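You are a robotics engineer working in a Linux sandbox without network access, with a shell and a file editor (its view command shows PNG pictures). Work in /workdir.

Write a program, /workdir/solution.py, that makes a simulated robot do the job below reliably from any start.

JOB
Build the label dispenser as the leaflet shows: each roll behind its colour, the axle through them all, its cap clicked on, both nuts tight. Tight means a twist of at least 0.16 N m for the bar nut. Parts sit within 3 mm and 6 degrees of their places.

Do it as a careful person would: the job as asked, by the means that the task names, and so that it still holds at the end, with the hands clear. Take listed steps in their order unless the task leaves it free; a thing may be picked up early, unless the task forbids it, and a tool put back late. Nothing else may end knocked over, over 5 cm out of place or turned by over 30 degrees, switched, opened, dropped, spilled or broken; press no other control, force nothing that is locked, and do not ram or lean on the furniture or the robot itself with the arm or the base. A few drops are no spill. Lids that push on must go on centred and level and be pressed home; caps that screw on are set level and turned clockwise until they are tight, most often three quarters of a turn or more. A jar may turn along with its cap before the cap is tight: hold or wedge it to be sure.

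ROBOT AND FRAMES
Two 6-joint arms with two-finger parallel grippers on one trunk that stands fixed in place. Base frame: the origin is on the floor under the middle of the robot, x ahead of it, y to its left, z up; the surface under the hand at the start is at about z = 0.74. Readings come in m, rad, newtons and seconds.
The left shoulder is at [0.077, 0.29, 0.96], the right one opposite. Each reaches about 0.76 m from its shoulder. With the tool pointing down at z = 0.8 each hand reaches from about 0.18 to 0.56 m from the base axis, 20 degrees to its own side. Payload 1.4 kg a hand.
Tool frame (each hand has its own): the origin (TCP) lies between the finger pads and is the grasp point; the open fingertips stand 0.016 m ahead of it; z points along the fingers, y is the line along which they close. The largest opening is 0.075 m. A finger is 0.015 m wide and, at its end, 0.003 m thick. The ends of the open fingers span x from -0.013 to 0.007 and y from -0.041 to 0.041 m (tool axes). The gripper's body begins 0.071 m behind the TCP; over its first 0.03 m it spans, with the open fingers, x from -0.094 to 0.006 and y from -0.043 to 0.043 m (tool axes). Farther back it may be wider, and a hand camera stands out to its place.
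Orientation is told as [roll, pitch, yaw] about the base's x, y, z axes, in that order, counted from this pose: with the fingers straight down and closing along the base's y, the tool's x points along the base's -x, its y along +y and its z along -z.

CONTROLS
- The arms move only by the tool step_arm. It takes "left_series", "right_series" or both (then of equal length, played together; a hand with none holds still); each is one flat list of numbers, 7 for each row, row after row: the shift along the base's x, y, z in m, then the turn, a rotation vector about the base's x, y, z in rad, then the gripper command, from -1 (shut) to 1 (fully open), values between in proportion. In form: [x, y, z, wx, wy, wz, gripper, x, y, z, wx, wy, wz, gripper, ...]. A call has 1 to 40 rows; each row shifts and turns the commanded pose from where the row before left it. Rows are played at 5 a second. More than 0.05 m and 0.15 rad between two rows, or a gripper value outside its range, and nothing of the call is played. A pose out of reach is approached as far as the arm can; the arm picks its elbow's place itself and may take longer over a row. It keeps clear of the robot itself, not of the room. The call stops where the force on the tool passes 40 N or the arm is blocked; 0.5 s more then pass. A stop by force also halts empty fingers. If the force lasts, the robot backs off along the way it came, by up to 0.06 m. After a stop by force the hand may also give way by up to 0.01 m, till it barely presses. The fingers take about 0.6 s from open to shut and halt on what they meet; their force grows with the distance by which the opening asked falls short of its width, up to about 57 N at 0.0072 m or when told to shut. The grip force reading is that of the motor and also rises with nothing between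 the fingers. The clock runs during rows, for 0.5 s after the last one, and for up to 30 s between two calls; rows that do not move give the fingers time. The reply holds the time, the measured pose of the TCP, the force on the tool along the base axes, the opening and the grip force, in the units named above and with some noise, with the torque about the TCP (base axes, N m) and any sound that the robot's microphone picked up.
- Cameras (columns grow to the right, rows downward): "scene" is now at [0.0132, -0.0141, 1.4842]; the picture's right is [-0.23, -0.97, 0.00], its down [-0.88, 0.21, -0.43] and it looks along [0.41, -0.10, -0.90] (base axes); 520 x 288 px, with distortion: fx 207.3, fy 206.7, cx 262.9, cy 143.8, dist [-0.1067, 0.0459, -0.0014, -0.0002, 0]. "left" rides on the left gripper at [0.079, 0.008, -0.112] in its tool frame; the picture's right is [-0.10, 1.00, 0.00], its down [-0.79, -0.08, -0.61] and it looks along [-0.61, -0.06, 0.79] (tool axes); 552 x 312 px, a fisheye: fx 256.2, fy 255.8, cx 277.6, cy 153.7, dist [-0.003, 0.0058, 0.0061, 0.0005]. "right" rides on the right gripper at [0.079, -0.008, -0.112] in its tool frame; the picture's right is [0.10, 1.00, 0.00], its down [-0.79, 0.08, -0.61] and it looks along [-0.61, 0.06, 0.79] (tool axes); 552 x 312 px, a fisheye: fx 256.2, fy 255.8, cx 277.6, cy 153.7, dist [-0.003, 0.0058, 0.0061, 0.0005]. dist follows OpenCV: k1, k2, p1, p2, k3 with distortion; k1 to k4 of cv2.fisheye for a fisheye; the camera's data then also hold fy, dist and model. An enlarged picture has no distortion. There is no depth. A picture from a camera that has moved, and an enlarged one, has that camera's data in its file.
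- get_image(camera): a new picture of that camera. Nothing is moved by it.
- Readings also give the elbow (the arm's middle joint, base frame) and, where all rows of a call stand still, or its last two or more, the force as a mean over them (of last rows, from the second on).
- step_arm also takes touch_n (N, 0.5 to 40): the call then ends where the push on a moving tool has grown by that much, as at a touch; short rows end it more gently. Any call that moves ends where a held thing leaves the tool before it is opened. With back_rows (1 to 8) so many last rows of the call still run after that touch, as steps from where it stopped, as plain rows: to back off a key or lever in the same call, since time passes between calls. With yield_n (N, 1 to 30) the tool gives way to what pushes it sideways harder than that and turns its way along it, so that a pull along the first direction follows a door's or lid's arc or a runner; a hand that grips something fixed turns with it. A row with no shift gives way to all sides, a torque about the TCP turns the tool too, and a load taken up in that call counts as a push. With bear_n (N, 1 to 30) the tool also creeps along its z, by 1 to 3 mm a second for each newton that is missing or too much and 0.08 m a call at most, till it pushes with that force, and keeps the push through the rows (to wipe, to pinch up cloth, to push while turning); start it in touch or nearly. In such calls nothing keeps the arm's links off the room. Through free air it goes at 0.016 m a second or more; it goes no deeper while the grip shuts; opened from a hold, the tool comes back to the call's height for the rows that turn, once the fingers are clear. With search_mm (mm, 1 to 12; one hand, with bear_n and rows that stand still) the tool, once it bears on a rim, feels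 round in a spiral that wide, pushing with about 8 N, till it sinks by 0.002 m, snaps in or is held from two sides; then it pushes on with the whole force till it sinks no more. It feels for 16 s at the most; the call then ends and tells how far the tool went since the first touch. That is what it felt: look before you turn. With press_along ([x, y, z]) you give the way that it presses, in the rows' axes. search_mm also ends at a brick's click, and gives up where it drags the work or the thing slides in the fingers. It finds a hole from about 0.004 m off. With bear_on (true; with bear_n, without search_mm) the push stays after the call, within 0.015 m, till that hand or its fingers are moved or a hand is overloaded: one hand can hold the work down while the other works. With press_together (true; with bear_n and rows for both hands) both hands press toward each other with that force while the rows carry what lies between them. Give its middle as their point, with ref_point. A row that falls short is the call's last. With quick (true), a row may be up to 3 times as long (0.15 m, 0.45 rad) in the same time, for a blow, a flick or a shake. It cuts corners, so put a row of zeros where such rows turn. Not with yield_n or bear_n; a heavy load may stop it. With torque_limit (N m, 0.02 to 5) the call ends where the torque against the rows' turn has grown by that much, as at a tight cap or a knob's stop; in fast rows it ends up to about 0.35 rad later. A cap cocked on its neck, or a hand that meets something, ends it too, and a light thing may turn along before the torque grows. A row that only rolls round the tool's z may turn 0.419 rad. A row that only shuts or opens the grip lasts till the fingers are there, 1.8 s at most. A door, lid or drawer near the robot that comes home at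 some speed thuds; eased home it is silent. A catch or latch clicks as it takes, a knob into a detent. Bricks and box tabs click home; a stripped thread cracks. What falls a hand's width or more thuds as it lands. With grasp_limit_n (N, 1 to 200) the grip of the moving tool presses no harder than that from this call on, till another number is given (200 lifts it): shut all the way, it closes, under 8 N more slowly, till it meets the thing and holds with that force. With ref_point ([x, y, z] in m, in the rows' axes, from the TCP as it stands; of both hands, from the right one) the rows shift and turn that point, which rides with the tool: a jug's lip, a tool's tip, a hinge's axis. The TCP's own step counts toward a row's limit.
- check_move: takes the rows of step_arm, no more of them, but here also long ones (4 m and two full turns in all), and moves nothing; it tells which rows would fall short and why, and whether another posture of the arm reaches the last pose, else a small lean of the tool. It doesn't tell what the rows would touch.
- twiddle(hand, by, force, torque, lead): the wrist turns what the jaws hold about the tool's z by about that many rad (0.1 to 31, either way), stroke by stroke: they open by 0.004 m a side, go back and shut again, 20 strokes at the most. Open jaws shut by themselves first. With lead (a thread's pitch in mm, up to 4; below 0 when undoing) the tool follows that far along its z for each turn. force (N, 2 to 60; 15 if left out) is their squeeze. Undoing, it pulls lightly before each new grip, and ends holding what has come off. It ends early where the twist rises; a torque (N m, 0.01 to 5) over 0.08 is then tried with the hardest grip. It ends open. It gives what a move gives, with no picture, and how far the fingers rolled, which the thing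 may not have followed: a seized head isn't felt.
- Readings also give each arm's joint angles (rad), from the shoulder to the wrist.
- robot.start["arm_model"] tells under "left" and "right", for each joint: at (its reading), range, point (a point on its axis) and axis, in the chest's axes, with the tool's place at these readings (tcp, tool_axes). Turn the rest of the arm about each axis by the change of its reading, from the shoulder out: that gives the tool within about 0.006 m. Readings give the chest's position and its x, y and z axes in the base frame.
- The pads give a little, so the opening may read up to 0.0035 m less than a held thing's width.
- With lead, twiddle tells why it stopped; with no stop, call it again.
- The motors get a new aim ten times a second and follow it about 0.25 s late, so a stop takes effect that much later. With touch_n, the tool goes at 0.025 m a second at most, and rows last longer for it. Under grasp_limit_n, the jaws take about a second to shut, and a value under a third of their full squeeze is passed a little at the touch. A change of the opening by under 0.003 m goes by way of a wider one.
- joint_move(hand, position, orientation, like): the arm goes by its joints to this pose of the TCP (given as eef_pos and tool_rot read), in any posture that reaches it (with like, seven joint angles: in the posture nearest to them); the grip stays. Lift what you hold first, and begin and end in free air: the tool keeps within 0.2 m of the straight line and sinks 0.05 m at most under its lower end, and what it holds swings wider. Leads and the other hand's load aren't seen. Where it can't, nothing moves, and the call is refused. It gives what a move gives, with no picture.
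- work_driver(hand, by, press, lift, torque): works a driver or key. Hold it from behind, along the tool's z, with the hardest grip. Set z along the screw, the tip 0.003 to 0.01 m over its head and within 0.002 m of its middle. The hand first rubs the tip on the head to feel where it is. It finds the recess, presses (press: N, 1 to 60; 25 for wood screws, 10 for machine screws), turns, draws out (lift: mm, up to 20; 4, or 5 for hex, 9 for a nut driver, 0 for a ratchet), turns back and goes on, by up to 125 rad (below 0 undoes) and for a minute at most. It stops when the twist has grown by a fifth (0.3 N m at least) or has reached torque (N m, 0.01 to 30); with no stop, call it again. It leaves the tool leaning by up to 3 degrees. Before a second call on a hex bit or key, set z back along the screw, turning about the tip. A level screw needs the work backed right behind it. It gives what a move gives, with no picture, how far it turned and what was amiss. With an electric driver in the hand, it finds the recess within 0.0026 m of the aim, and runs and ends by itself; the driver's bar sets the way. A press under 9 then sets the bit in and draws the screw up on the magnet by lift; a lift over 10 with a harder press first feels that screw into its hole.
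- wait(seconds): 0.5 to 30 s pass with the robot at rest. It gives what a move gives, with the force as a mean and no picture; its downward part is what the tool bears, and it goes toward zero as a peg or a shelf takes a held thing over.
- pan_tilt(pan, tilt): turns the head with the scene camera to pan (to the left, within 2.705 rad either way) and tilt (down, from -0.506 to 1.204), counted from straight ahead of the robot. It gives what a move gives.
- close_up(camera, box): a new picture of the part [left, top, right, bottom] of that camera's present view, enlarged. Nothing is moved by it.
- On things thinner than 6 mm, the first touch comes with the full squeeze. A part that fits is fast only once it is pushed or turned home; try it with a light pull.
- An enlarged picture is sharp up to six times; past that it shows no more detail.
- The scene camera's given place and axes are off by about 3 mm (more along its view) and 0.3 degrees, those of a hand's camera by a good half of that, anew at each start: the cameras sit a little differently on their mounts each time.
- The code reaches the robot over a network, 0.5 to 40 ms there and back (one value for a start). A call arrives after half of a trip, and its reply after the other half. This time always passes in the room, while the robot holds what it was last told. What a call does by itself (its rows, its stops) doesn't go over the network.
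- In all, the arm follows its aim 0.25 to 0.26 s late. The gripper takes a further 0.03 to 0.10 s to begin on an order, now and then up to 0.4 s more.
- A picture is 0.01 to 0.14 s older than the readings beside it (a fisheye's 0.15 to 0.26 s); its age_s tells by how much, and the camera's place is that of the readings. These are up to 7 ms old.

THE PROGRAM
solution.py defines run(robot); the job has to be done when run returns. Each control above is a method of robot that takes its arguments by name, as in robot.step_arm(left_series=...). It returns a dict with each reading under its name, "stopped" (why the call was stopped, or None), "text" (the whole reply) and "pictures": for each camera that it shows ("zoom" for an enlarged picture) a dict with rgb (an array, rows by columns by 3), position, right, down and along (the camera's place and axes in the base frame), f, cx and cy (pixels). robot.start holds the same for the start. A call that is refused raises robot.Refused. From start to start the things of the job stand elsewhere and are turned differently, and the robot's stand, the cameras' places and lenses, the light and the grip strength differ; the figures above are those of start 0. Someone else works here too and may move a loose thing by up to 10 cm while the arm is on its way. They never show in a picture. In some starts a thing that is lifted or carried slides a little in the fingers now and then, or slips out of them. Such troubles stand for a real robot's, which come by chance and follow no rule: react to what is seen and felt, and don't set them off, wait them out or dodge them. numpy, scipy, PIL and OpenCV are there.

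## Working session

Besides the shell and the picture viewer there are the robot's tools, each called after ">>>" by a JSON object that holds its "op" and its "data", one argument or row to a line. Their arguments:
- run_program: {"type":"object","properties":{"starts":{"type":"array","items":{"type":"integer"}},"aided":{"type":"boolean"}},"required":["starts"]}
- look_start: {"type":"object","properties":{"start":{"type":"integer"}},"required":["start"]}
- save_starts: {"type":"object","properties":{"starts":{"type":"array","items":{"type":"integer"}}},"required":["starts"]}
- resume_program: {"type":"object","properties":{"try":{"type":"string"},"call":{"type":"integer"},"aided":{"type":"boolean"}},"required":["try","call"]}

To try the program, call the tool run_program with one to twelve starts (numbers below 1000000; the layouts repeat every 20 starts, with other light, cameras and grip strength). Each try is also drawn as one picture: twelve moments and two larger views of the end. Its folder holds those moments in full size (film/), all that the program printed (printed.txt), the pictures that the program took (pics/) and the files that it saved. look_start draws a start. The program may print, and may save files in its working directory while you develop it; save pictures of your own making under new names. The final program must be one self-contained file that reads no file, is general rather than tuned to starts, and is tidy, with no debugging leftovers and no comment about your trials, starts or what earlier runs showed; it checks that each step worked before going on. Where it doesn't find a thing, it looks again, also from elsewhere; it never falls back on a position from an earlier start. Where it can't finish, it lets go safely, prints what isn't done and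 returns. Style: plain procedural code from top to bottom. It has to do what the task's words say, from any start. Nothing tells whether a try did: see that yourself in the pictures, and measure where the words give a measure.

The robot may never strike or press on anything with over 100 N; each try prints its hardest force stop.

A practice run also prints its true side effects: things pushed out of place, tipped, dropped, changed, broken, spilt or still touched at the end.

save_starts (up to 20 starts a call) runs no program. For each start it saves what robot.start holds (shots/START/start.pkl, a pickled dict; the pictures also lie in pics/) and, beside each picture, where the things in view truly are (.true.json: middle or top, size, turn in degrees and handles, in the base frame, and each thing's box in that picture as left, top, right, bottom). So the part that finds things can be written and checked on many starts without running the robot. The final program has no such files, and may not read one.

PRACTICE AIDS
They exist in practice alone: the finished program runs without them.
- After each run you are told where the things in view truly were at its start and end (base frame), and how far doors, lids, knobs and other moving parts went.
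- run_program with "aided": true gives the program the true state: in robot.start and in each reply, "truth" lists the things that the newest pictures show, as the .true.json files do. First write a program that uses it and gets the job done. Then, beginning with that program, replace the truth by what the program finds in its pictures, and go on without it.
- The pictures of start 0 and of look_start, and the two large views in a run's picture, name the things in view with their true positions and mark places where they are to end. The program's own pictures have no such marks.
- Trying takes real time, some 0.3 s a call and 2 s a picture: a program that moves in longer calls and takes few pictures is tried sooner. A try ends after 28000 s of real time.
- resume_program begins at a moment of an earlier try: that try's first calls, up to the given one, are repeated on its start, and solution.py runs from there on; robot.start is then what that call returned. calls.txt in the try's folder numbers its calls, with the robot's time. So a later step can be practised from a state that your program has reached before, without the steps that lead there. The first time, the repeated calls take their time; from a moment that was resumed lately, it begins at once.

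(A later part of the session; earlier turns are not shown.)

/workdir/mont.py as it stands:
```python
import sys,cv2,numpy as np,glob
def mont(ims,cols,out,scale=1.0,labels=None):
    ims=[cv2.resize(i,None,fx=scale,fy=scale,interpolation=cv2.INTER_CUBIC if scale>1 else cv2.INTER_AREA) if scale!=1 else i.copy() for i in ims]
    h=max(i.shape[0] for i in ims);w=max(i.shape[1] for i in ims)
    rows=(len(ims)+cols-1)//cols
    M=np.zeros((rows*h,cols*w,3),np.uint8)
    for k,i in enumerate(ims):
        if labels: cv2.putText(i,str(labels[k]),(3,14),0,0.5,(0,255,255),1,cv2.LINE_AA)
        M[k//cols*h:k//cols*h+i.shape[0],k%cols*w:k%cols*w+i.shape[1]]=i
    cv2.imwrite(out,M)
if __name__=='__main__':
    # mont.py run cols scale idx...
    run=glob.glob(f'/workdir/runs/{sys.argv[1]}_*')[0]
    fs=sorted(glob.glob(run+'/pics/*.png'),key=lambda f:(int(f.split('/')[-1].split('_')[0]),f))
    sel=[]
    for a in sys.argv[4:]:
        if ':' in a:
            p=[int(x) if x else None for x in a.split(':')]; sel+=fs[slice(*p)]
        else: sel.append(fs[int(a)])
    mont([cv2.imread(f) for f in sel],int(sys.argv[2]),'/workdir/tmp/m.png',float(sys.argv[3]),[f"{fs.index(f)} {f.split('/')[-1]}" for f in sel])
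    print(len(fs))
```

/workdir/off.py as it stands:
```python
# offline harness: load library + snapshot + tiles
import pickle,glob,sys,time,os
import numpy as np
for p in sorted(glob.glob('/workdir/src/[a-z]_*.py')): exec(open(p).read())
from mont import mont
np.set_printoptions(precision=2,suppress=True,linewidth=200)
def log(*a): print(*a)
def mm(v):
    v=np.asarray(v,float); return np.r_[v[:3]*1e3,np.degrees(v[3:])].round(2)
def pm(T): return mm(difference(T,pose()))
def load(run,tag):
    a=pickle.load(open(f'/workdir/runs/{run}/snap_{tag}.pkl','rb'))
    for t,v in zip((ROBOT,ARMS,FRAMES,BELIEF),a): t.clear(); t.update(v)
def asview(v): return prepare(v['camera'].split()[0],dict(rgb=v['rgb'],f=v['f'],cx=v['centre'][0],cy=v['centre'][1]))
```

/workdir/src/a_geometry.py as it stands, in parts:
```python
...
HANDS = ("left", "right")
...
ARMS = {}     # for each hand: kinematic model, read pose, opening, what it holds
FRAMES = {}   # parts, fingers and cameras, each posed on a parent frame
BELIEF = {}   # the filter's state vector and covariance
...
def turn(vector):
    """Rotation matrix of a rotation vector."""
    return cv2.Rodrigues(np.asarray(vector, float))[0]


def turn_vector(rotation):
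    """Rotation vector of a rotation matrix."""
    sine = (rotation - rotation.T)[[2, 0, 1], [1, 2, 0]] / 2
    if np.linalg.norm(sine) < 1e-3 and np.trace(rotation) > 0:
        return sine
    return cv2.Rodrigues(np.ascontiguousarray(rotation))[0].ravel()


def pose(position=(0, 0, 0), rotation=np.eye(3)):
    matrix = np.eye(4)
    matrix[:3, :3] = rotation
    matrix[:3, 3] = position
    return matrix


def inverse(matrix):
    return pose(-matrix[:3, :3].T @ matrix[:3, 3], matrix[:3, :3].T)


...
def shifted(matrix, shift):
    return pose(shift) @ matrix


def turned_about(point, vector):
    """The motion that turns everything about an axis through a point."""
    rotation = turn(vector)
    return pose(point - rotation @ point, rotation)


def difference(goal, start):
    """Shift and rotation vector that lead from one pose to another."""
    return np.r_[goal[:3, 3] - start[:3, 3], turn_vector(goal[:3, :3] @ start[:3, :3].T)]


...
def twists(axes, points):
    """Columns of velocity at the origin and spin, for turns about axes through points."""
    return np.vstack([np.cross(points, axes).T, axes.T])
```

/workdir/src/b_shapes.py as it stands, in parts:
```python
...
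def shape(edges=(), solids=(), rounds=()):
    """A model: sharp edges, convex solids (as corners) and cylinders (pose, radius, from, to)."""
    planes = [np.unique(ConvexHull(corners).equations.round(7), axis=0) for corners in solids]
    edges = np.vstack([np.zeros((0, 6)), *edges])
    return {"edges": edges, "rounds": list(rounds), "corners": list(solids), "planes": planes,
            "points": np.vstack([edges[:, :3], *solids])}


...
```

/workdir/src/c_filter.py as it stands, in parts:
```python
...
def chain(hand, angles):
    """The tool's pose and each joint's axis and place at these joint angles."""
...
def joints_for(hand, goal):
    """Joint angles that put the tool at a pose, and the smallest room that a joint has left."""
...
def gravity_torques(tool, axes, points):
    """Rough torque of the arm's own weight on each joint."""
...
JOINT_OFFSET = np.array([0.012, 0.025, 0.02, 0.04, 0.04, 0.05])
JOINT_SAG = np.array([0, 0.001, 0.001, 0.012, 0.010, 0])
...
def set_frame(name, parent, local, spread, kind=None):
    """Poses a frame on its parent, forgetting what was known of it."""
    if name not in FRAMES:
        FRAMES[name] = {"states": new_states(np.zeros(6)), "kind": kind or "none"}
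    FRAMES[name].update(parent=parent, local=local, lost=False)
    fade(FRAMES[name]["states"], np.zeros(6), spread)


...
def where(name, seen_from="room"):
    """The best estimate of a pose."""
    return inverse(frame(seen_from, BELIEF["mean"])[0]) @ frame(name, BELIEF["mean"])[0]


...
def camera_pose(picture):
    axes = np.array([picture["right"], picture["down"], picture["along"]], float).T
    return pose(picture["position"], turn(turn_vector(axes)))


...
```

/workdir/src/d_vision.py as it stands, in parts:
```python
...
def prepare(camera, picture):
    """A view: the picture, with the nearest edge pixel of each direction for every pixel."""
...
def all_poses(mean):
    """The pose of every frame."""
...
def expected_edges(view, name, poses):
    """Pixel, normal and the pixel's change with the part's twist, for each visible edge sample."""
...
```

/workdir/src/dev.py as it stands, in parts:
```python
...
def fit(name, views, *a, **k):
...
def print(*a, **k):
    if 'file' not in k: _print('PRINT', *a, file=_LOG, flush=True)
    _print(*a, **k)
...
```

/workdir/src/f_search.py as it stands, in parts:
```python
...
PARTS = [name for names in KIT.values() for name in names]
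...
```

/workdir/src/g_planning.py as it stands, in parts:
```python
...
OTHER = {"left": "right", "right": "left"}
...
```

```bash
cd /workdir && cat > meas.py <<'EOF'
# free 6-dof base fits of all hand pictures of a run -> tmp/meas_RUN.pkl
exec(open('off.py').read())
import re,json
run=sys.argv[1]; d=f'runs/{run}'
ups=[int(l.split()[0]) for l in open(d+'/calls.txt') if 'close_up' in l]
files=sorted(glob.glob(d+'/pics/*_zoom.json'),key=lambda f:int(os.path.basename(f).split('_')[0]))
moves=[]
for l in open(d+'/log.txt'):
    m=re.match(r"#(\d+) t=\S+ step_arm (\w+) n=(\d+) d=\[(.*?)\].* p \[(.*?)\] F \[(.*?)\] M \[(.*?)\] gap (\S+)",l)
    if m: moves.append((int(m[1]),m[2],np.array(eval(m[5])),float(m[8]),np.array(m[4].split(),float),np.array(eval(m[6])),np.array(eval(m[7])),int(m[3])))
snaps=sorted([(pickle.load(open(f,'rb'))[0]['ncalls'],os.path.basename(f)[5:-4]) for f in glob.glob(d+'/snap_*.pkl')])
out=[]
for c,f in zip(ups,files):
    j=json.load(open(f)); rgb=cv2.imread(f[:-4]+'png')[...,::-1].copy()
    if rgb.shape[0]!=rgb.shape[1]: continue
    load(run,([t for n,t in snaps if n>=c] or [snaps[-1][1]])[0])
    hand=None
    for h in HANDS:
        mv=[m for m in moves if m[0]<c and m[1]==h]
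        read=camera_pose(j)@inverse(FRAMES[h+' camera']['local'])
        if mv and np.linalg.norm(read[:3,3]-mv[-1][2])<0.003: hand,last,R=h,mv,read
    if not hand: continue
    q,_=joints_for(hand,R); ARMS[hand].update(read=R,angles=q)
    for s in (-1,1): FRAMES[f'{hand} finger {s}']['local']=pose(s*last[-1][3]/2*Y)
    for n in FRAMES:
        if n.startswith(OTHER[hand]) or FRAMES[n]['parent'] in HANDS and n in PARTS: FRAMES[n]['lost']=True
    BELIEF['mean'][ARMS[hand]['play']]=0
    v=prepare(hand,dict(j,rgb=rgb))
    cam=where(hand+' camera'); pred=inverse(where('base'))@cam
    BELIEF['cov'][:]=0
    mount=FRAMES[hand+' camera']['local']
    set_frame(hand+' camera','room',cam,[0.006]*3+[0.02]*3)
    if len(expected_edges(v,'base',all_poses(BELIEF['mean']))[0])<120: continue
    if not fit('base',[v],0.5): continue
    set_frame(hand+' camera','room',where(hand+' camera'),[0.02]*3+[0.05]*3); 
    st=FRAMES[hand+' camera']['states']
    _s=search_outline; search_outline=lambda v,e,ch: np.zeros(ch[0].shape[2])
    ok=fit('base',[v],0.5); search_outline=_s
    if not ok: continue
    out.append(dict(call=c,hand=hand,read=R,q=q,mount=mount,cam=where(hand+' camera','base'),cov=BELIEF['cov'][np.ix_(st,st)].copy(),share=FRAMES['base']['share'],n=FRAMES['base']['match']['count'],pred=pred,gap=last[-1][3],last=last[-3:],f=j['f']))
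load(run,snaps[-1][1])
pickle.dump((out,ARMS,where('base')),open(f'tmp/meas_{run}.pkl','wb'))
print(run,len(out),np.median([o['share'] for o in out]))
EOF
(python meas.py 022_start28; python meas.py 022_start35) & (python meas.py 022_start26; python meas.py 022_start20); wait
```

```text
022_start28 72 0.9604365265406053
022_start26 126 0.9496797948999294
022_start35 162 0.9680137386729026
022_start20 152 0.9689903846153847
```

```bash
cd /workdir && cat > ba4.py <<'EOF'
exec(open('off.py').read())
from scipy.optimize import least_squares
RUNS=sys.argv[1:] or ['022_start28','022_start26','022_start35','022_start20']
def model(x,o,base,feat):
    h=o['hand']; q=o['q']
    read,axes,points=chain(h,q); tau=gravity_torques(read,axes,points)
    g=lambda k,n: x[k] if k in x else np.zeros(n)
    e=g('off',6)+(g('sag',6)+JOINT_SAG)*tau+g('gain',6)*(q-ARMS[h]['home'])+g('sin',6)*np.sin(q)+g('cos',6)*np.cos(q)+g('sin2',6)*np.sin(2*q)+g('cos2',6)*np.cos(2*q)
    e=e+g('dir',6)*o['dir']+g('tsign',6)*np.tanh(tau/0.05)
    T=chain(h,q+e)[0]@inverse(read)@o['read']
    ln=g('len',2); T=shifted(T,ln[0]*(points[2]-points[1])+ln[1]*(points[3]-points[2]))
    b=g('sh',6); T=pose(b[:3])@turned_about(points[0],b[3:])@T
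    c=g('cam',6)
    return inverse(base)@T@o['mount']@pose(c[:3],turn(c[3:]))
SIG={'off':JOINT_OFFSET,'sag':JOINT_SAG/2+1e-6,'cam':np.r_[[0.002]*3,[0.003]*3],'gain':np.full(6,0.02),'sin':np.full(6,0.02),'cos':np.full(6,0.02),'sin2':np.full(6,0.01),'cos2':np.full(6,0.01),'len':np.full(2,0.01),'sh':np.r_[[0.004]*3,[0.01]*3],'dir':np.full(6,0.01),'tsign':np.full(6,0.01)}
def solve(O,base,keys,play=0.002,verbose=False):
    def unpack(v):
        x={};i=0
        for k in keys: x[k]=v[i:i+len(SIG[k])]*SIG[k]; i+=len(SIG[k])
        return x
    W=[]
    for o in O:
        read,axes,points=chain(o['hand'],o['q']); cam=base@o['cam']
        J=twists(axes,points-cam[:3,3]); J=np.vstack([cam[:3,:3].T@J[:3],cam[:3,:3].T@J[3:]])
        W.append(np.linalg.inv(np.linalg.cholesky(o['cov']+play**2*J@J.T)))
    def res(v,raw=False):
        x=unpack(v); b=pose(v[-4:-1]*0.001)@turned_about(base[:3,3],v[-1]*1e-3*Z)@base
        r=[]
        for o,w in zip(O,W):
            D=inverse(o['cam'])@model(x,o,b,keys); d=np.r_[D[:3,3],turn_vector(D[:3,:3])]
            if raw: 
                P=model(x,o,b,keys)@inverse(o['mount']); Q=o['cam']@inverse(o['mount']); r.append(difference(Q,P))
            else: r.append(w@d)
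        return np.array(r) if raw else np.r_[np.concatenate(r),v]
    n=sum(len(SIG[k]) for k in keys)+4
    v=np.zeros(n)
    for _ in range(3):
        r=res(v); J=np.array([(res(v+1e-3*e)-r)/1e-3 for e in np.eye(n)]).T
        w=np.ones(len(r)); m=len(O)*6
        if _>0: w[:m]=1/np.sqrt(1+(r[:m]/3)**2)
        v=v-np.linalg.lstsq(J*w[:,None],r*w,rcond=None)[0]
    r=res(v); raw=res(v,True)
    ev=np.sum(np.log1p((r[:m]/3)**2)*9)+r[m:]@r[m:]+np.linalg.slogdet((J*w[:,None]).T@(J*w[:,None]))[1]
    return unpack(v),raw,ev,np.sqrt(np.mean(r[:m]**2))
TRUE={'28':(0.3825,-0.15),'26':(0.4325,-0.1),'35':(0.4325,0.05),'20':(0.3325,-0.1)}
def data(run,h):
    out,arms,base=pickle.load(open(f'tmp/meas_{run}.pkl','rb')); ARMS.update(arms)
    O=[o for o in out if o['hand']==h and o['share']>0.85]
    keep=[]
    for o in O:
        prev=pose(o['read'][:3,3]-o['last'][-1][4][:3]*1e-3,turn(-np.radians(o['last'][-1][4][3:]))@o['read'][:3,:3])
        o['dir']=np.tanh((o['q']-joints_for(h,prev)[0])/0.01)
        if not keep or np.abs(o['q']-keep[-1]['q']).max()>0.05: keep.append(o)
    return keep,base,pose((*TRUE[run[-2:]],0.771))
if __name__=='__main__':
  for run in RUNS:
    for h in HANDS:
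        O,b0,base=data(run,h)
        line=[]
        for extra in ([],['gain'],['sin','cos'],['len'],['sh'],['dir'],['tsign']):
            x,raw,ev,rms=solve(O,base,['off','sag','cam']+extra)
            line.append(f"{'+'.join(extra) or 'base'} {ev:.0f} ({rms:.2f}, {np.sqrt(np.mean(raw[:,:3]**2))*1e3:.2f}mm)")
            if not extra: x0=x
        print(run,h,len(O),' | '.join(line)); print('     off',x0['off']*1e3,'sag',(x0['sag']+JOINT_SAG)*1e3,'cam',mm(x0['cam']),flush=True)
EOF
(python ba4.py 022_start28 022_start35 > tmp/a.txt) & python ba4.py 022_start26 022_start20; wait; cat tmp/a.txt
```

```text
022_start26 left 37 base 223 (0.74, 0.99mm) | gain 239 (0.73, 0.95mm) | sin+cos 241 (0.71, 0.90mm) | len 223 (0.76, 0.99mm) | sh 159 (0.53, 0.61mm) | dir 240 (0.69, 0.87mm) | tsign 227 (0.72, 0.97mm)
     off [-11.79  17.09 -20.97  47.42   6.25 -56.82] sag [-0.    0.4   0.99  5.34  8.    0.  ] cam [-0.24 -0.43  1.53  0.02 -0.02  0.  ]
022_start26 right 43 base 240 (0.85, 0.77mm) | gain 245 (0.78, 0.77mm) | sin+cos 238 (0.74, 0.75mm) | len 242 (0.84, 0.77mm) | sh 217 (0.73, 0.72mm) | dir 250 (0.77, 0.72mm) | tsign 245 (0.84, 0.78mm)
     off [ 15.49 -13.41  12.33 -25.35  44.86   2.52] sag [0.   1.   0.73 7.4  0.7  0.  ] cam [-1.42  1.35 -2.37 -0.24  0.13  0.13]
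022_start20 left 50 base 255 (0.71, 0.79mm) | gain 279 (0.70, 0.79mm) | sin+cos 263 (0.64, 0.77mm) | len 261 (0.71, 0.80mm) | sh 182 (0.52, 0.57mm) | dir 263 (0.66, 0.77mm) | tsign 258 (0.69, 0.79mm)
     off [ -9.66   4.19 -11.72  42.44   7.07  14.93] sag [-0.    1.06  0.8   7.05  8.14  0.  ] cam [-0.16 -1.27  3.36  0.1  -0.06 -0.04]
022_start20 right 46 base 309 (0.98, 0.82mm) | gain 319 (0.95, 0.84mm) | sin+cos 310 (0.91, 0.82mm) | len 312 (0.96, 0.81mm) | sh 265 (0.92, 0.80mm) | dir 321 (0.91, 0.72mm) | tsign 313 (0.97, 0.82mm)
     off [  5.24  -1.54   2.49   9.52  25.92 -39.8 ] sag [-0.    0.13  0.97  7.5   4.06  0.  ] cam [ 0.67  1.39 -5.83  0.02 -0.04 -0.05]
022_start28 left 27 base 200 (0.91, 1.10mm) | gain 206 (0.74, 0.78mm) | sin+cos 200 (0.72, 0.78mm) | len 190 (0.89, 1.03mm) | sh 137 (0.44, 0.45mm) | dir 223 (0.89, 1.05mm) | tsign 202 (0.89, 1.09mm)
     off [-19.26  38.32 -64.04 115.27  36.52 -72.14] sag [0.   0.72 0.77 5.74 7.06 0.  ] cam [-3.26 -3.15 -1.92 -0.1  -0.09  0.01]
022_start28 right 14 base 150 (1.06, 0.78mm) | gain 139 (0.77, 0.69mm) | sin+cos 140 (0.77, 0.70mm) | len 149 (1.05, 0.75mm) | sh 121 (0.75, 0.64mm) | dir 166 (0.97, 0.75mm) | tsign 136 (0.80, 0.73mm)
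     off [  6.05  -9.26  12.01 -41.87  16.65  32.42] sag [ 0.    1.18  0.89 12.1   0.63  0.  ] cam [ 0.27  4.11 -3.61 -0.02 -0.11 -0.08]
022_start35 left 59 base 395 (0.94, 1.07mm) | gain 396 (0.89, 1.02mm) | sin+cos 395 (0.85, 0.98mm) | len 401 (0.93, 1.07mm) | sh 264 (0.68, 0.73mm) | dir 400 (0.87, 1.02mm) | tsign 394 (0.93, 1.06mm)
     off [-12.71   3.65   1.08  25.08 -13.88  11.26] sag [-0.    0.72  1.54  7.42 10.32  0.  ] cam [ 0.33 -0.91 -2.68  0.06  0.07  0.04]
022_start35 right 30 base 152 (0.61, 0.69mm) | gain 167 (0.57, 0.65mm) | sin+cos 169 (0.54, 0.59mm) | len 155 (0.61, 0.69mm) | sh 127 (0.46, 0.46mm) | dir 171 (0.57, 0.65mm) | tsign 158 (0.60, 0.68mm)
     off [-17.71   3.94 -19.22  34.55 -20.99 -26.14] sag [0.   0.88 1.   5.48 6.79 0.  ] cam [-0.22  0.62  1.5  -0.06  0.28  0.21]
```

```bash
cd /workdir && cat > ba5.py <<'EOF'
import sys; R=sys.argv[1:]; sys.argv=sys.argv[:1]
exec(open('ba4.py').read().split("if __name__")[0])
for run in R:
    for h in HANDS:
        O,b0,base=data(run,h)
        line=[]
        SIG['sag']=np.array([1e-6,0.0005,0.0005,0.005,0.005,1e-6])
        for extra in ([],['gain'],['sin','cos'],['len'],['dir'],['tsign']):
            x,raw,ev,rms=solve(O,base,['off','sag','cam','sh']+extra)
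            line.append(f"{'+'.join(extra) or 'base'} {ev:.0f} ({rms:.2f}, {np.sqrt(np.mean(raw[:,:3]**2))*1e3:.2f}mm)")
            if not extra: x0=x
        print(run,h,len(O),' | '.join(line)); print('     off',(x0['off']*1e3).round(),'sag',((x0['sag']+JOINT_SAG)*1e3).round(1),'cam',mm(x0['cam']).round(1),'sh',mm(x0['sh']),flush=True)
EOF
(python ba5.py 022_start28 022_start35 > tmp/a.txt) & python ba5.py 022_start26 022_start20; wait; cat tmp/a.txt; python - <<'EOF'
import pickle
for s in (3,8):
    d=pickle.load(open(f'/workdir/shots/{s}/start.pkl','rb'))
    print(d['arm_model']['left'], d['chest position'],d['chest axes'], d['left_eef_pos'])
EOF
```

```text
022_start26 left 37 base 160 (0.53, 0.62mm) | gain 179 (0.51, 0.62mm) | sin+cos 184 (0.48, 0.61mm) | len 163 (0.52, 0.61mm) | dir 179 (0.48, 0.55mm) | tsign 165 (0.52, 0.62mm)
     off [ -1.   5.  -1.  44.  -3. -47.] sag [ 0.   0.5  0.9  6.3 10.6  0. ] cam [-0.1  0.3  1.   0.   0.1  0.1] sh [10.74 -0.23 -2.13  0.26 -0.61  0.04]
022_start26 right 43 base 216 (0.73, 0.72mm) | gain 230 (0.70, 0.73mm) | sin+cos 232 (0.69, 0.72mm) | len 219 (0.73, 0.72mm) | dir 230 (0.67, 0.65mm) | tsign 223 (0.73, 0.72mm)
     off [  9.  -0.  14. -28.  46.   3.] sag [-0.   1.   0.9  9.4 11.5  0. ] cam [-1.3  0.8 -1.4 -0.2  0.1  0.1] sh [-0.    0.48  1.5   0.26 -0.88  0.37]
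022_start20 left 50 base 182 (0.53, 0.57mm) | gain 204 (0.51, 0.58mm) | sin+cos 204 (0.48, 0.57mm) | len 186 (0.52, 0.58mm) | dir 200 (0.47, 0.53mm) | tsign 185 (0.51, 0.58mm)
     off [-2.  2. -4. 40. -6. 20.] sag [-0.   0.7  0.9  7.3 11.2  0. ] cam [-0.  -0.   2.1  0.1  0.   0. ] sh [ 8.56  1.62 -2.38  0.46 -0.65  0.08]
022_start20 right 46 base 265 (0.92, 0.80mm) | gain 276 (0.89, 0.79mm) | sin+cos 274 (0.87, 0.80mm) | len 262 (0.89, 0.79mm) | dir 283 (0.86, 0.71mm) | tsign 269 (0.91, 0.79mm)
     off [  4.  -0.   8.   8.  27. -39.] sag [-0.   0.4  0.9  8.4 13.   0. ] cam [ 0.6  1.8 -5.8  0.  -0.  -0. ] sh [ 6.46  3.48  0.67  0.19 -0.37  0.15]
022_start28 left 27 base 137 (0.44, 0.45mm) | gain 151 (0.42, 0.41mm) | sin+cos 153 (0.42, 0.41mm) | len 136 (0.43, 0.42mm) | dir 159 (0.42, 0.43mm) | tsign 142 (0.44, 0.46mm)
     off [  2.  12.  -8.  89.  28. -51.] sag [0.  0.6 0.9 7.3 9.6 0. ] cam [-2.5 -0.7 -3.7 -0.1 -0.   0. ] sh [16.52 -1.62 -1.37  0.17 -0.5  -0.07]
022_start28 right 14 base 120 (0.75, 0.64mm) | gain 134 (0.75, 0.66mm) | sin+cos 134 (0.72, 0.64mm) | len 121 (0.74, 0.63mm) | dir 138 (0.67, 0.58mm) | tsign 125 (0.73, 0.64mm)
     off [  0.  10.  17. -54.  14.  26.] sag [ 0.   1.   1.1 12.9  8.6  0. ] cam [-0.4  2.5 -1.3 -0.  -0.1 -0. ] sh [-3.53  1.25  4.46  0.15 -1.12  0.01]
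022_start35 left 59 base 264 (0.69, 0.73mm) | gain 277 (0.66, 0.71mm) | sin+cos 282 (0.64, 0.70mm) | len 267 (0.68, 0.73mm) | dir 277 (0.64, 0.68mm) | tsign 264 (0.66, 0.73mm)
     off [ -2.   2.  14.  26. -28.  21.] sag [-0.   0.4  1.   5.3 15.4  0. ] cam [ 0.5 -0.7 -2.7  0.   0.2  0.1] sh [10.41  3.05  1.37  0.61 -0.68  0.08]
022_start35 right 30 base 127 (0.46, 0.46mm) | gain 143 (0.44, 0.45mm) | sin+cos 149 (0.43, 0.43mm) | len 131 (0.46, 0.47mm) | dir 148 (0.42, 0.43mm) | tsign 134 (0.46, 0.46mm)
     off [ -5.   5.  -7.  28. -29. -17.] sag [ 0.   0.8  1.   5.5 10.2  0. ] cam [-0.4  1.2  0.8 -0.1  0.2  0.2] sh [ 7.07 -3.35  0.71 -0.22 -0.58 -0.19]
{'at': [0.17942, 0.09547, 0.0, 1.75824, 1.28788, 1.56573, 0.17575], 'range': [[-2.58309, 3.01942], [-1.53589, 2.05949], [0.0, 0.0], [0.03491, 3.05433], [-1.53589, 1.53589], [0.03491, 3.10669], [-2.05949, 2.05949]], 'point': [[0.06, 0.3, -0.0409], [0.0797, 0.2964, 0.0], [0.0797, 0.2964, 0.0], [0.1045, 0.2919, 0.2628], [0.3524, 0.2469, 0.252], [0.3913, 0.2399, 0.178], [0.3524, 0.2468, 0.1427]], 'axis': [[0.0, 0.0, -1.0], [0.1784, 0.984, 0.0], [0.0, 0.0, 0.0], [0.1784, 0.984, 0.0], [0.1784, 0.984, 0.0], [0.984, -0.1784, -0.0002], [0.0011, 0.005, 1.0]], 'slides': [False, False, False, False, False, False, False], 'tcp': [0.3082, 0.2463, 0.0117], 'tool_axes': [[-1.0, 0.0037, 0.0011], [0.0037, 1.0, -0.005], [-0.0011, -0.005, -1.0]]} [-0.0001, 0.0001, 0.9601] [[1.0, 0.0, 0.0], [0.0, 1.0, 0.0], [0.0, 0.0, 1.0]] [0.3082, 0.2464, 0.9717]
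{'at': [0.56409, 0.31416, 0.0, 1.49156, 1.3268, 1.56312, 0.5599], 'range': [[-2.58309, 3.01942], [-1.53589, 2.05949], [0.0, 0.0], [0.03491, 3.05433], [-1.53589, 1.53589], [0.03491, 3.10669], [-2.05949, 2.05949]], 'point': [[0.06, 0.3, -0.0409], [0.0769, 0.2893, 0.0], [0.0769, 0.2893, 0.0], [0.1458, 0.2457, 0.2511], [0.359, 0.1108, 0.2524], [0.3929, 0.0893, 0.1788], [0.3597, 0.11, 0.1431]], 'axis': [[0.0, 0.0, -1.0], [0.5347, 0.845, 0.0], [0.0, 0.0, 0.0], [0.5347, 0.845, 0.0], [0.5347, 0.845, 0.0], [0.845, -0.5347, 0.0091], [-0.0036, 0.0114, 0.9999]], 'slides': [False, False, False, False, False, False, False], 'tcp': [0.3162, 0.1087, 0.012], 'tool_axes': [[-1.0, 0.0042, -0.0036], [0.0042, 0.9999, -0.0113], [0.0036, -0.0114, -0.9999]]} [-0.0001, 0.0, 0.9599] [[1.0, 0.0004, 0.0], [-0.0004, 1.0, 0.0], [0.0, 0.0, 1.0]] [0.316, 0.109, 0.972]
```

```bash
cd /workdir && L=runs/022_start26/log.txt; sed -n 845,875p $L | cut -c1-190; echo ...; sed -n 1050,1082p $L | cut -c1-190; sed -n 1096,1120p $L | cut -c1-190
```

```text
   fit379 end plate 1 ['r'] ok 0.764 110 1.01 moved [-0.5 -0.7 -0.4  0.4  0.  -0.1]
   sits end plate 1 True [ 2.48 -0.2   1.41  0.35 -0.78 -0.2 ]
SNAP s4 call 427 wall 1071 cpu 62
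>> put_in end plate 2 [  0. 102.  30.   0.   0.   0.] .
   sits end plate 2 False [ 10.54 619.74  -8.71  -0.04   0.18  -0.28]
>> plan_route end plate 2 [  0. 102.  30.   0.   0.   0.] . . . 0.0
   plan left 0.4 False from [432.23 626.4  809.12   0.03 -22.73   0.34] to [428.27   6.57 817.83   0.12 -22.92   0.6 ] 0.2
>> take end plate 2 .
#428 t=664.2 step_arm left n=16 d=[ 106.44  492.13 -101.63   10.91   17.05   66.24]  p [0.4456, 0.6196, 0.8738] F [-4.8, -4.4, -0.6] M [0.0, -0.04, -0.02] gap 0.0205 
   fit380 end plate 2 ['l'] FAIL 0.0219 137 0.644 moved [ 0. -0.  0. -0. -0.  0.]
PRINT Trying again: the end plate 2 is not where it was.
>> withdraw
>> put_in end plate 2 [  0. 102.  30.   0.   0.   0.] .
>> find end plate 2 .
#430 t=666.8 step_arm left n=9 d=[-185.63 -140.21   95.21   -0.33   23.26    1.22]  p [0.2589, 0.4825, 0.9684] F [-1.5, -1.0, -1.4] M [0.0, -0.06, 0.01] gap 0.0205 
#431 t=669.7 step_arm right n=12 d=[-185.84 -278.13  109.05    1.88   34.98   -0.55]  p [0.2501, -0.4807, 0.9637] F [-2.2, 2.2, -1.4] M [0.03, -0.02, -0.01] gap 0.0165 
   fit381 end plate 2 ['s'] FAIL 0.337 169 2.5 moved [ 0. -0. -0.  0. -0. -0.]
   fit382 end plate 2 ['s'] ok 0.775 173 0.332 moved [ 0.7 -0.5  0.2 -0.1 -0.  -0.2]
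   fit383 end plate 2 ['s'] ok 0.642 137 0.893 moved [-1.4  0.4  0.   0.   0.1 -3.4]
   fit384 end plate 2 ['s'] ok 0.786 173 0.553 moved [-1.5 -0.3 -0.4 -0.1 -0.  -0.2]
   fit385 end plate 2 ['s'] ok 0.642 137 1.34 moved [-3.2  1.4  0.1  0.1  0.1 -3.5]
   fit386 end plate 2 ['s'] ok 0.561 155 1.63 moved [-2.8  0.8  0.3  0.   0.  -6.2]
   fit387 end plate 2 ['s'] ok 0.561 155 1.63 moved [-2.8  0.8  0.3  0.   0.  -6.2]
   fit388 end plate 2 ['s'] ok 0.714 161 2.49 moved [5.2 1.6 1.6 0.1 0.1 7.6]
   fit389 end plate 2 ['s'] ok 0.639 155 2.57 moved [ 4.8  4.1 -0.6  0.  -0.1 -6.9]
   fit390 end plate 2 ['s'] FAIL 0.49 155 1.74 moved [ 0. -0.  0.  0.  0.  0.]
   fit391 end plate 2 ['s'] ok 0.613 137 3.12 moved [-2.7  4.3  2.1  0.2  0.3 11.4]
   fit392 end plate 2 ['s'] ok 0.786 173 0.0974 moved [-0.2 -0.1  0.1 -0.  -0.  -0. ]
   sits end plate 2 False [-22.39 230.79  -6.26  -0.11  -0.05  -0.26]
>> plan_route end plate 2 [  0. 102.  30.   0.   0.   0.] . . . 0.0
   plan left 0.4 False from [403.4  237.15 811.57  -0.04 -22.97   0.37] to [428.27   6.58 817.82   0.12 -22.92   0.61] 0.3
...
#543 t=794.9 step_arm left n=2 d=[0. 0. 0. 0. 0. 0.]  p [0.4263, -0.1455, 0.8278] F [-0.8, -0.5, 0.9] M [0.08, -0.05, 0.02] gap 0.0165 
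#544 t=796.2 step_arm left n=4 d=[ 0.    0.   43.76  0.    0.    0.  ]  p [0.4257, -0.1458, 0.8659] F [-2.9, 3.9, -1.4] M [-0.03, -0.07, 0.05] gap 0.0165 
   fit443 base ['l'] ok 0.889 190 1.24 moved [ 0.3 -1.1  1.9 -0.2 -0.1 -0. ]
   fit444 divider 2 ['l'] ok 0.872 86 2.4 moved [ 0.2 -0.8 -0.1 -1.7 -0.1 -2. ]
   sits divider 2 True [-0.3  -1.18  1.61 -1.39 -0.8  -2.36]
SNAP s7 call 545 wall 1253 cpu 94
>> put_in divider 4 [ 0.  0. 30.  0.  0.  0.] .
   sits divider 4 False [-22.62 296.    -5.96   0.65  -0.12  -0.45]
>> plan_route divider 4 [ 0.  0. 30.  0.  0.  0.] . . . 0.0
   plan left 0.84 False from [404.14 200.56 810.86   0.69 -23.04   0.1 ] to [430.31 -94.96 816.82   0.14 -22.92   0.67] 0.2
>> take divider 4 .
#546 t=798.1 step_arm left n=2 d=[0.   0.   8.17 0.   0.   0.  ]  p [0.4247, -0.1463, 0.8736] F [1.0, -1.2, -2.2] M [-0.02, -0.01, -0.02] gap 0.0213 
#547 t=800.9 step_arm left n=11 d=[-15.73 337.01  -4.88   2.41  22.64  -0.38]  p [0.4101, 0.1895, 0.8723] F [3.6, -2.0, -1.1] M [0.0, -0.09, 0.02] gap 0.0213 
   fit445 divider 4 ['l'] ok 0.912 137 1.23 moved [-2.8  0.5  0.8 -0.4  0.   0.3]
#549 t=802.2 step_arm left n=3 d=[ -2.13  -0.1  -24.88  -0.19   0.34  -0.18]  p [0.4068, 0.1898, 0.8488] F [-0.4, -0.7, 1.4] M [0.04, 0.0, 0.07] gap 0.0213 
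>> steer left . . 0.003
   fit446 divider 4 ['l'] ok 0.819 149 1.28 moved [-2.3  1.1 -0.8  0.1  0.5  0. ]
   steer -> 1.16
#551 t=803.9 step_arm left n=5 d=[ -0.85   0.56 -32.33   0.15  -0.03   0.04]  p [0.4063, 0.1892, 0.8156] F [-0.6, -0.1, 2.2] M [0.06, 0.05, 0.02] gap 0.0213 
>> steer left . . 0.0015 2
   fit447 divider 4 ['l'] ok 0.839 155 0.824 moved [-0.5 -0.5 -0.6 -0.1 -0.  -0. ]
   steer -> 0.71
#553 t=805.1 step_arm left n=2 d=[0. 0. 0. 0. 0. 0.] {'grasp_limit_n': 200} p [0.4063, 0.1893, 0.8155] F [-0.7, -0.4, 2.2] M [0.06, 0.07, 0.0] gap 0.0043 
#554 t=807.3 step_arm left n=8 d=[ 0.    0.   94.01  0.    0.    0.  ]  p [0.4046, 0.1888, 0.9045] F [0.1, 0.6, -2.1] M [0.01, -0.01, -0.03] gap 0.0043 
>> place left [ 0.  0. 30.  0.  0.  0.] 0.014
#555 t=808.2 step_arm left n=2 d=[0.   0.   5.05 0.   0.   0.  ]  p [0.4049, 0.1891, 0.9097] F [0.6, 0.2, -2.0] M [0.0, -0.03, -0.03] gap 0.0043 
PRINT Trying again: the left hand does not reach its goal.
>> withdraw
>> put_in divider 4 [ 0.  0. 30.  0.  0.  0.] .
   sits divider 4 False [-26.93 296.    89.24   0.32   0.04  -0.33]
>> place left [ 0.  0. 30.  0.  0.  0.] 0.014
PRINT Trying again: the left hand does not reach its goal.
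>> withdraw
PRINT Giving up: the left hand does not reach its goal.
>> stand_down
>> withdraw
#556 t=809.2 step_arm left n=2 d=[ 1.49  0.41 -0.12 -0.08 -0.17  0.09]  p [0.4067, 0.1889, 0.9118] F [-1.7, 1.2, -1.6] M [-0.01, -0.05, -0.01] gap 0.0043 
>> feel_along left . 0.10108440473029534 0.004 0.008
#557 t=810.6 step_arm left n=4 d=[ 0.03 -0.04 -8.    0.    0.    0.  ]  p [0.4064, 0.1893, 0.9052] F [-0.2, 0.5, 2.5] M [0.04, 0.0, -0.04] gap 0.0043 
#558 t=811.9 step_arm left n=4 d=[ 0.03 -0.04 -8.    0.    0.    0.  ]  p [0.4062, 0.1904, 0.8968] F [-0.4, -0.4, 1.7] M [0.02, 0.02, 0.02] gap 0.0043 
#559 t=813.2 step_arm left n=4 d=[ 0.03 -0.04 -8.    0.    0.    0.  ]  p [0.4068, 0.19, 0.8894] F [-1.1, -1.2, 1.6] M [-0.02, 0.05, 0.02] gap 0.0043 
#560 t=814.6 step_arm left n=4 d=[ 0.03 -0.04 -8.    0.    0.    0.  ]  p [0.4064, 0.19, 0.8809] F [0.4, -1.0, 1.2] M [0.04, 0.02, 0.03] gap 0.0043 
#561 t=815.9 step_arm left n=4 d=[ 0.03 -0.04 -8.    0.    0.    0.  ]  p [0.407, 0.1898, 0.8735] F [-0.6, -0.3, 1.6] M [0.05, 0.06, 0.01] gap 0.0043 
#562 t=817.2 step_arm left n=4 d=[ 0.03 -0.04 -8.    0.    0.    0.  ]  p [0.4067, 0.1907, 0.8649] F [-0.4, 0.4, 0.9] M [0.04, 0.05, 0.04] gap 0.0043 
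#563 t=818.6 step_arm left n=4 d=[ 0.03 -0.04 -8.    0.    0.    0.  ]  p [0.4075, 0.1899, 0.857] F [0.0, -0.2, 1.5] M [0.03, 0.08, 0.0] gap 0.0043 
#564 t=819.9 step_arm left n=4 d=[ 0.03 -0.04 -8.    0.    0.    0.  ]  p [0.4058, 0.1905, 0.8478] F [-2.5, 0.9, 0.2] M [-0.01, 0.01, 0.01] gap 0.0043 
#565 t=821.2 step_arm left n=4 d=[ 0.03 -0.04 -8.    0.    0.    0.  ]  p [0.4058, 0.19, 0.841] F [-0.3, -0.6, 1.5] M [0.02, 0.08, 0.01] gap 0.0043 
#566 t=822.6 step_arm left n=4 d=[ 0.03 -0.04 -8.    0.    0.    0.  ]  p [0.4066, 0.1902, 0.833] F [-0.4, 0.3, 2.3] M [0.0, 0.04, 0.02] gap 0.0043 
#567 t=823.9 step_arm left n=4 d=[ 0.03 -0.04 -8.    0.    0.    0.  ]  p [0.4074, 0.1901, 0.824] F [-1.0, -0.3, 1.4] M [0.01, 0.01, 0.0] gap 0.0043 
#568 t=825.2 step_arm left n=4 d=[ 0.03 -0.04 -8.    0.    0.    0.  ]  p [0.4072, 0.1904, 0.8166] F [-3.4, 0.6, 1.8] M [0.07, 0.05, 0.02] gap 0.0043 
#569 t=826.6 step_arm left n=4 d=[ 0.03 -0.04 -7.89  0.    0.    0.  ]  p [0.4072, 0.1904, 0.8137] F [-1.6, 0.0, 18.6] M [0.14, 0.43, 0.04] gap 0.0043 
   feel_along -> 5.53
#570 t=827.7 step_arm left n=2 d=[0. 0. 0. 0. 0. 0.]  p [0.4068, 0.1905, 0.8084] F [-3.3, -0.1, 1.1] M [0.01, 0.03, -0.02] gap 0.0165 
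#571 t=829.2 step_arm left n=5 d=[ 0.    0.   59.61  0.    0.    0.  ]  p [0.4071, 0.1891, 0.8665] F [0.0, 0.9, -2.1] M [-0.02, -0.04, -0.02] gap 0.0165 
#572 t=832.0 step_arm left n=11 d=[-150.07  289.31  104.52    2.45   23.6     0.06]  p [0.2572, 0.48, 0.9722] F [-3.3, -1.9, -2.2] M [0.01, -0.02, 0.02] gap 0.0165 
#573 t=834.3 step_arm right n=9 d=[-139.03 -108.27   -1.47  -10.88   42.31  -37.37]  p [0.2504, -0.4807, 0.9644] F [-2.3, 2.6, -1.3] M [0.02, -0.03, 0.01] gap 0.0751 
PRINT Not done: divider 4, divider 3, divider 5, roll 1, roll 2, roll 3, roll 4, roll 5, roll 6, axle, cap.
```

```bash
cd /workdir && L=runs/022_start20/log.txt; sed -n 498,522p $L | cut -c1-190; echo ...; sed -n 800,850p $L | cut -c1-190
```

```text
>> screw_on nut 2 right
   sits nut 2 False [152.33 487.8  -39.42   0.03  -0.1   -0.18]
>> plan_route nut 2 [ -52.  -128.    20.1    0.     0.     0. ] . . . 0.0
   plan left 0.22 True from [425.19 258.64 771.15   0.01 -14.42  -0.18] to [ 272.92 -101.16  807.33    0.    -14.32    0.  ] 0.7
>> take nut 2 .
#210 t=353.1 step_arm left n=9 d=[155.1  231.11   3.33   7.86 -15.34 -42.17]  p [0.4295, 0.2507, 0.8681] F [0.3, -0.7, 1.7] M [0.01, 0.02, 0.03] gap 0.0396 
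   fit258 nut 2 ['l'] FAIL 0.139 101 3.23 moved [ 0.  0.  0. -0. -0.  0.]
PRINT Trying again: the nut 2 is not where it was.
>> withdraw
>> screw_on nut 2 right
>> find nut 2 .
#212 t=355.9 step_arm left n=10 d=[-170.68  229.69  100.2     2.22   14.86    0.43]  p [0.2614, 0.4792, 0.967] F [-2.8, -2.7, -1.8] M [0.0, -0.06, -0.03] gap 0.0396 
#213 t=358.7 step_arm right n=11 d=[-118.71 -114.21   -9.35  -16.44   44.89  -56.99]  p [0.2548, -0.4781, 0.967] F [-0.4, 2.0, 0.7] M [-0.02, -0.04, 0.0] gap 0.0746 
   fit259 nut 2 ['s'] ok 0.99 96 0.19 moved [ 0.1 -0.   0.1 -0.1 -0.4 -0. ]
   fit260 nut 2 ['s'] FAIL 0.511 94 2.46 moved [-0. -0.  0. -0. -0. -0.]
   fit261 nut 2 ['s'] ok 0.99 96 0.139 moved [ 0.  -0.   0.  -0.1 -0.3 -0. ]
   sits nut 2 False [152.48 487.76 -39.28  -0.16  -0.8   -0.18]
>> plan_route nut 2 [ -52.  -128.    20.1    0.     0.     0. ] . . . 0.0
   plan left 0.2 True from [425.08 258.68 771.24  -0.18 -15.13  -0.15] to [ 272.92 -101.16  807.33    0.    -14.32    0.  ] 0.7
>> take nut 2 .
#220 t=362.6 step_arm left n=10 d=[ 170.81 -228.27 -100.71   -2.09  -15.2    -0.45]  p [0.4307, 0.2513, 0.868] F [-2.7, -0.8, 0.2] M [-0.02, 0.06, -0.02] gap 0.0396 
   fit262 nut 2 ['l'] ok 0.624 101 3.16 moved [-5.3  8.  -0.3 -0.3  0.8  0.3]
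#222 t=364.3 step_arm left n=5 d=[ -1.31   5.62 -63.71  -0.35  -0.12   0.48]  p [0.4297, 0.2561, 0.8046] F [-0.3, -1.3, 2.0] M [0.02, 0.02, 0.0] gap 0.0396 
>> steer left . . 0.003
   fit263 nut 2 ['l'] ok 0.618 102 1.18 moved [-1.8  1.3 -1.2  0.3  0.3  0.2]
...
   fit357 base ['r'] ok 0.978 184 0.849 moved [ 0.5  0.2 -0.   0.  -0.1  0. ]
   fit358 end plate 2 ['r'] ok 0.868 106 0.298 moved [-0.1 -0.  -0.   0.  -0.   0. ]
      at [-0.84  0.53 15.56 -0.03  0.17  0.2 ]
#385 t=637.2 step_arm right n=2 d=[ 0.8  -0.54  1.44  0.03 -0.17 -0.2 ]  p [0.3326, -0.1976, 0.8305] F [-2.1, -2.2, -0.9] M [0.01, -0.02, 0.02] gap 0.0046 
   fit359 base ['r'] ok 0.966 176 1.42 moved [ 0.8 -0.3  0.2 -0.  -0.1 -0.1]
   fit360 end plate 2 ['r'] ok 0.887 106 0.209 moved [-0. -0.  0.  0. -0. -0.]
      at [ 1.1   1.31 16.87  0.1  -0.08  0.19]
#387 t=638.3 step_arm right n=2 d=[-1.08 -1.28  0.13 -0.1   0.08 -0.19]  p [0.3317, -0.1995, 0.8304] F [0.8, 0.4, -2.2] M [0.01, 0.0, -0.02] gap 0.0046 
   fit361 base ['r'] ok 0.984 183 1.91 moved [ 0.5 -0.9  0.1 -0.  -0.  -0.2]
   fit362 end plate 2 ['r'] ok 0.849 106 0.0559 moved [-0. -0.  0.  0. -0.  0.]
      at [-0.12  0.26 16.67  0.05 -0.03  0.21]
   steer -> 0.28
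>> feel_along right . 0.02267202321847183 0.0055
#389 t=639.6 step_arm right n=3 d=[-0.05 -0.01 -4.    0.    0.    0.  ]  p [0.3313, -0.2002, 0.8275] F [-0.6, 0.2, 0.9] M [0.03, 0.0, 0.0] gap 0.0046 
#390 t=640.7 step_arm right n=3 d=[-0.05 -0.01 -4.    0.    0.    0.  ]  p [0.3313, -0.1994, 0.8236] F [-0.1, -0.3, 1.4] M [0.0, 0.02, -0.01] gap 0.0046 
#391 t=641.8 step_arm right n=3 d=[-0.05 -0.01 -4.    0.    0.    0.  ]  p [0.3312, -0.1993, 0.8188] F [0.0, 0.2, 1.3] M [-0.02, 0.06, -0.04] gap 0.0046 
#392 t=642.9 step_arm right n=3 d=[-0.05 -0.01 -4.    0.    0.    0.  ]  p [0.3312, -0.1996, 0.8148] F [-0.3, -0.1, 1.9] M [0.05, 0.04, 0.03] gap 0.0046 
#393 t=644.1 step_arm right n=3 d=[-0.05 -0.01 -4.    0.    0.    0.  ]  p [0.3308, -0.1999, 0.8133] F [-3.4, -1.3, 13.0] M [-0.06, 0.49, -0.01] gap 0.0046 
#394 t=645.2 step_arm right n=3 d=[-0.05 -0.01 -4.    0.    0.    0.  ]  p [0.3312, -0.2, 0.8118] F [-4.3, -1.2, 26.7] M [-0.16, 0.54, -0.02] gap 0.0046 
#395 t=646.3 step_arm right n=3 d=[-0.05 -0.01 -4.    0.    0.    0.  ]  p [0.3303, -0.2002, 0.8089] F [-7.7, -2.1, 32.1] M [-0.19, 0.44, -0.02] gap 0.0046 
   feel_along -> 0.0
   fit363 base ['r'] ok 0.682 201 3.01 moved [-3.8 -1.7 -3.6 -0.3  0.7 -0.1]
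   fit364 end plate 2 ['r'] ok 0.879 58 0.348 moved [-0.  0.  0. -0. -0.  0.]
      at [ 3.11  0.79 -1.41  0.19 -0.6   0.14]
#397 t=647.4 step_arm right n=2 d=[0. 0. 0. 0. 0. 0.]  p [0.3304, -0.2002, 0.8089] F [-6.9, -2.5, 31.9] M [-0.16, 0.45, -0.04] gap 0.0046 
>> leave right
#398 t=648.7 step_arm right n=2 d=[0. 0. 0. 0. 0. 0.]  p [0.3314, -0.1997, 0.8031] F [-0.3, -0.1, 2.9] M [0.05, 0.05, 0.01] gap 0.0165 
#399 t=650.2 step_arm right n=5 d=[ 0.    0.   57.55  0.    0.    0.  ]  p [0.3317, -0.1994, 0.8588] F [0.6, 0.7, -3.2] M [0.0, -0.02, 0.01] gap 0.0165 
   fit365 base ['r'] ok 1 184 1.05 moved [ 1.3  0.6  1.4  0.1 -0.2  0.1]
   fit366 end plate 2 ['r'] ok 0.885 104 1.08 moved [-0.6 -0.3 -0.4  0.4  0.   0.7]
   sits end plate 2 False [ 2.48  0.41 -2.26  0.51 -0.53  0.82]
PRINT Trying again: the end plate 2 does not sit right.
>> withdraw
>> put_in end plate 2 [   0. -102.   30.    0.    0.    0.] .
   sits end plate 2 False [ 2.48  0.41 -2.26  0.51 -0.53  0.82]
>> plan_route end plate 2 [   0. -102.   30.    0.    0.    0.] . . . 0.0
   plan right 0.01 False from [ 329.77 -203.49  814.68    0.51   -0.53    0.72] to [ 327.44 -203.74  816.94   -0.     -0.     -0.1 ] 0.3
>> take end plate 2 .
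#401 t=652.1 step_arm right n=4 d=[ 2.78 -0.05  1.01  0.53 23.41  0.77]  p [0.3349, -0.2002, 0.8616] F [-3.2, -1.6, 0.3] M [-0.04, -0.04, -0.04] gap 0.0215 
   fit367 end plate 2 ['r'] ok 0.879 116 1.74 moved [-1.1 -0.2  1.8 -0.4  0.2 -0.9]
#403 t=653.3 step_arm right n=2 d=[ -2.16   0.65 -17.65   0.08   0.33  -0.55]  p [0.332, -0.2003, 0.844] F [-3.7, -0.4, 0.9] M [-0.01, 0.05, 0.01] gap 0.0215 
>> steer right . . 0.003
   fit368 end plate 2 ['r'] ok 0.945 109 1.06 moved [-0.2  0.2  1.  -0.   0.   0. ]
   steer -> 0.86
#405 t=654.8 step_arm right n=4 d=[  0.45   0.73 -28.87  -0.14  -0.17  -0.27]  p [0.3333, -0.1998, 0.8159] F [0.8, 0.0, 2.2] M [-0.03, 0.05, 0.02] gap 0.0215 
>> steer right . . 0.0015 2
   fit369 end plate 2 ['r'] ok 0.842 114 0.721 moved [-0.  -0.   0.6 -0.   0.1  0.1]
   steer -> 0.85
#407 t=656.0 step_arm right n=2 d=[0. 0. 0. 0. 0. 0.] {'grasp_limit_n': 200} p [0.3333, -0.1998, 0.8159] F [-1.1, 0.0, 2.8] M [-0.01, -0.06, -0.01] gap 0.0046 
#408 t=658.0 step_arm right n=7 d=[ 0.    0.   89.59  0.    0.    0.  ]  p [0.3335, -0.199, 0.9029] F [0.9, 1.0, -2.0] M [0.05, -0.02, 0.06] gap 0.0046 
>> place right [   0. -102.   30.    0.    0.    0.] 0.014
```

```bash
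cd /workdir && L=runs/022_start20/log.txt; sed -n 1690,1765p $L | cut -c1-170 | grep -v "^#"; L=runs/022_start35/log.txt;  grep -n "push_axle_home" $L
```

```text
   fit605 base ['r'] ok 0.989 89 0.428 moved [-0.3  0.   0.1 -0.   0.   0. ]
   fit606 roll 4 ['r'] ok 0.817 120 0.405 moved [-0. -0.  0.  0. -0. -0.]
      at [ 0.43 -0.79 64.59 -0.    0.12 -0.02]
   fit607 base ['r'] ok 0.978 91 1.84 moved [-0.9  1.2 -0.2  0.   0.   0.2]
   fit608 roll 4 ['r'] ok 0.883 120 0.371 moved [ 0. -0.  0.  0.  0. -0.]
      at [ 0.26 -0.8  57.57 -0.01  0.01 -0.01]
   fit609 base ['r'] ok 1 91 0.799 moved [ 0.  0.  0. -0. -0.  0.]
   fit610 roll 4 ['r'] ok 0.858 120 0.27 moved [-0. -0.  0.  0. -0. -0.]
      at [ 0.22 -0.76 57.65  0.03 -0.01 -0.  ]
   steer -> 0.8
>> feel_along right . 0.035 0.0055 0.006
   feel_along -> 0.0
>> steer right . . 0.0015 1
   fit611 base ['r'] ok 1 90 0.455 moved [-0.   0.5  0.1  0.  -0.   0.1]
   fit612 roll 4 ['r'] ok 0.884 86 0.305 moved [-0. -0.  0.  0. -0. -0.]
      at [-0.14  0.19 22.54  0.06 -0.08  0.16]
   steer -> 1.27
>> feel_along right . 0.028538984643159952 0.0055
   feel_along -> 6.4
   fit613 base ['r'] ok 0.974 38 1.36 moved [-1.2 -1.6 -1.  -0.2  0.2 -0. ]
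   fit614 roll 4 ['r'] FAIL 0.636 33 0.452 moved [ 0. -0.  0. -0. -0.  0.]
   fit615 roll 4 ['r', 'l'] ok 0.63 81 1.51 moved [-0.  -2.   1.1  1.1  0.1  0. ]
      at [ 0.83 -0.42 -0.4   1.4  -0.19  0.05]
>> steer right . . 0.0006 3
   fit616 base ['r'] ok 0.975 40 1.29 moved [ 1.   0.5  0.5  0.1 -0.2 -0. ]
   fit617 roll 4 ['r', 'l'] FAIL 0.563 103 1.82 moved [ 0.  0. -0. -0. -0. -0.]
   fit618 roll 4 ['r', 'l'] FAIL 0.563 103 1.31 moved [ 0.  0. -0. -0. -0. -0.]
   fit619 roll 4 ['r', 'l'] ok 0.573 103 1.02 moved [-0.   3.2  2.2 -5.5 -0.1 -0. ]
      at [ 0.54  2.48  2.81 -4.12 -0.24 -0.05]
   fit620 base ['r'] ok 0.975 40 0.458 moved [-0.3 -0.4 -0.4 -0.1  0.   0. ]
   fit621 roll 4 ['r', 'l'] ok 0.618 76 1.7 moved [ 0.  -0.6 -3.3  6.4 -0.3  0. ]
      at [ 0.91 -0.1  -0.34  6.5  -0.43 -0.64]
   fit622 base ['r'] ok 0.951 41 0.944 moved [-0.4  0.4 -0.2 -0.1 -0.   0.2]
   fit623 roll 4 ['r', 'l'] FAIL 0.548 124 1.44 moved [ 0.  0.  0.  0.  0. -0.]
   fit624 roll 4 ['r', 'l'] FAIL 0.532 109 0.973 moved [ 0.  0.  0.  0.  0. -0.]
   fit625 roll 4 ['r', 'l'] FAIL 0.412 85 1.01 moved [ 0.  0.  0.  0.  0. -0.]
PRINT Trying again: the roll 4 is not seen between the fingers.
>> withdraw
>> put_in roll 4 [  0. -17.  30.   0.   0.   0.] .
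   sits roll 4 False [-0.61 -2.08 64.86 -0.2   0.19  0.55]
>> place right [  0. -17.  30.   0.   0.   0.] 0.055
>> watch left
   fit626 base ['r'] ok 0.941 101 0.81 moved [ 0.1  0.7  0.8  0.1 -0.   0. ]
   fit627 roll 4 ['r', 'l'] ok 0.848 244 1.62 moved [ 0.  -0.3 -0.  -2.1 -0.1  0. ]
      at [-1.05 -1.21 71.74 -2.19  0.13  0.32]
>> steer right . . 0.0008 3
   fit628 base ['r'] ok 0.989 92 0.872 moved [ 0.3  0.  -0.3  0.  -0.  -0.1]
   fit629 roll 4 ['r'] ok 0.9 120 0.457 moved [ 0.  -0.1  0.   0.1 -0.  -0. ]
      at [ 0.23 -0.91 63.29 -0.4  -0.02 -0.2 ]
   fit630 base ['r'] ok 0.978 90 0.717 moved [-0.   0.5  0.3  0.  -0.   0. ]
   fit631 roll 4 ['r'] ok 0.875 120 0.365 moved [-0. -0.  0.  0. -0. -0.]
      at [ 0.65 -0.22 58.22 -0.11 -0.26 -0.16]
1803:>> push_axle_home
1995:>> push_axle_home
2049:>> push_axle_home
2112:>> push_axle_home
2189:>> push_axle_home
```

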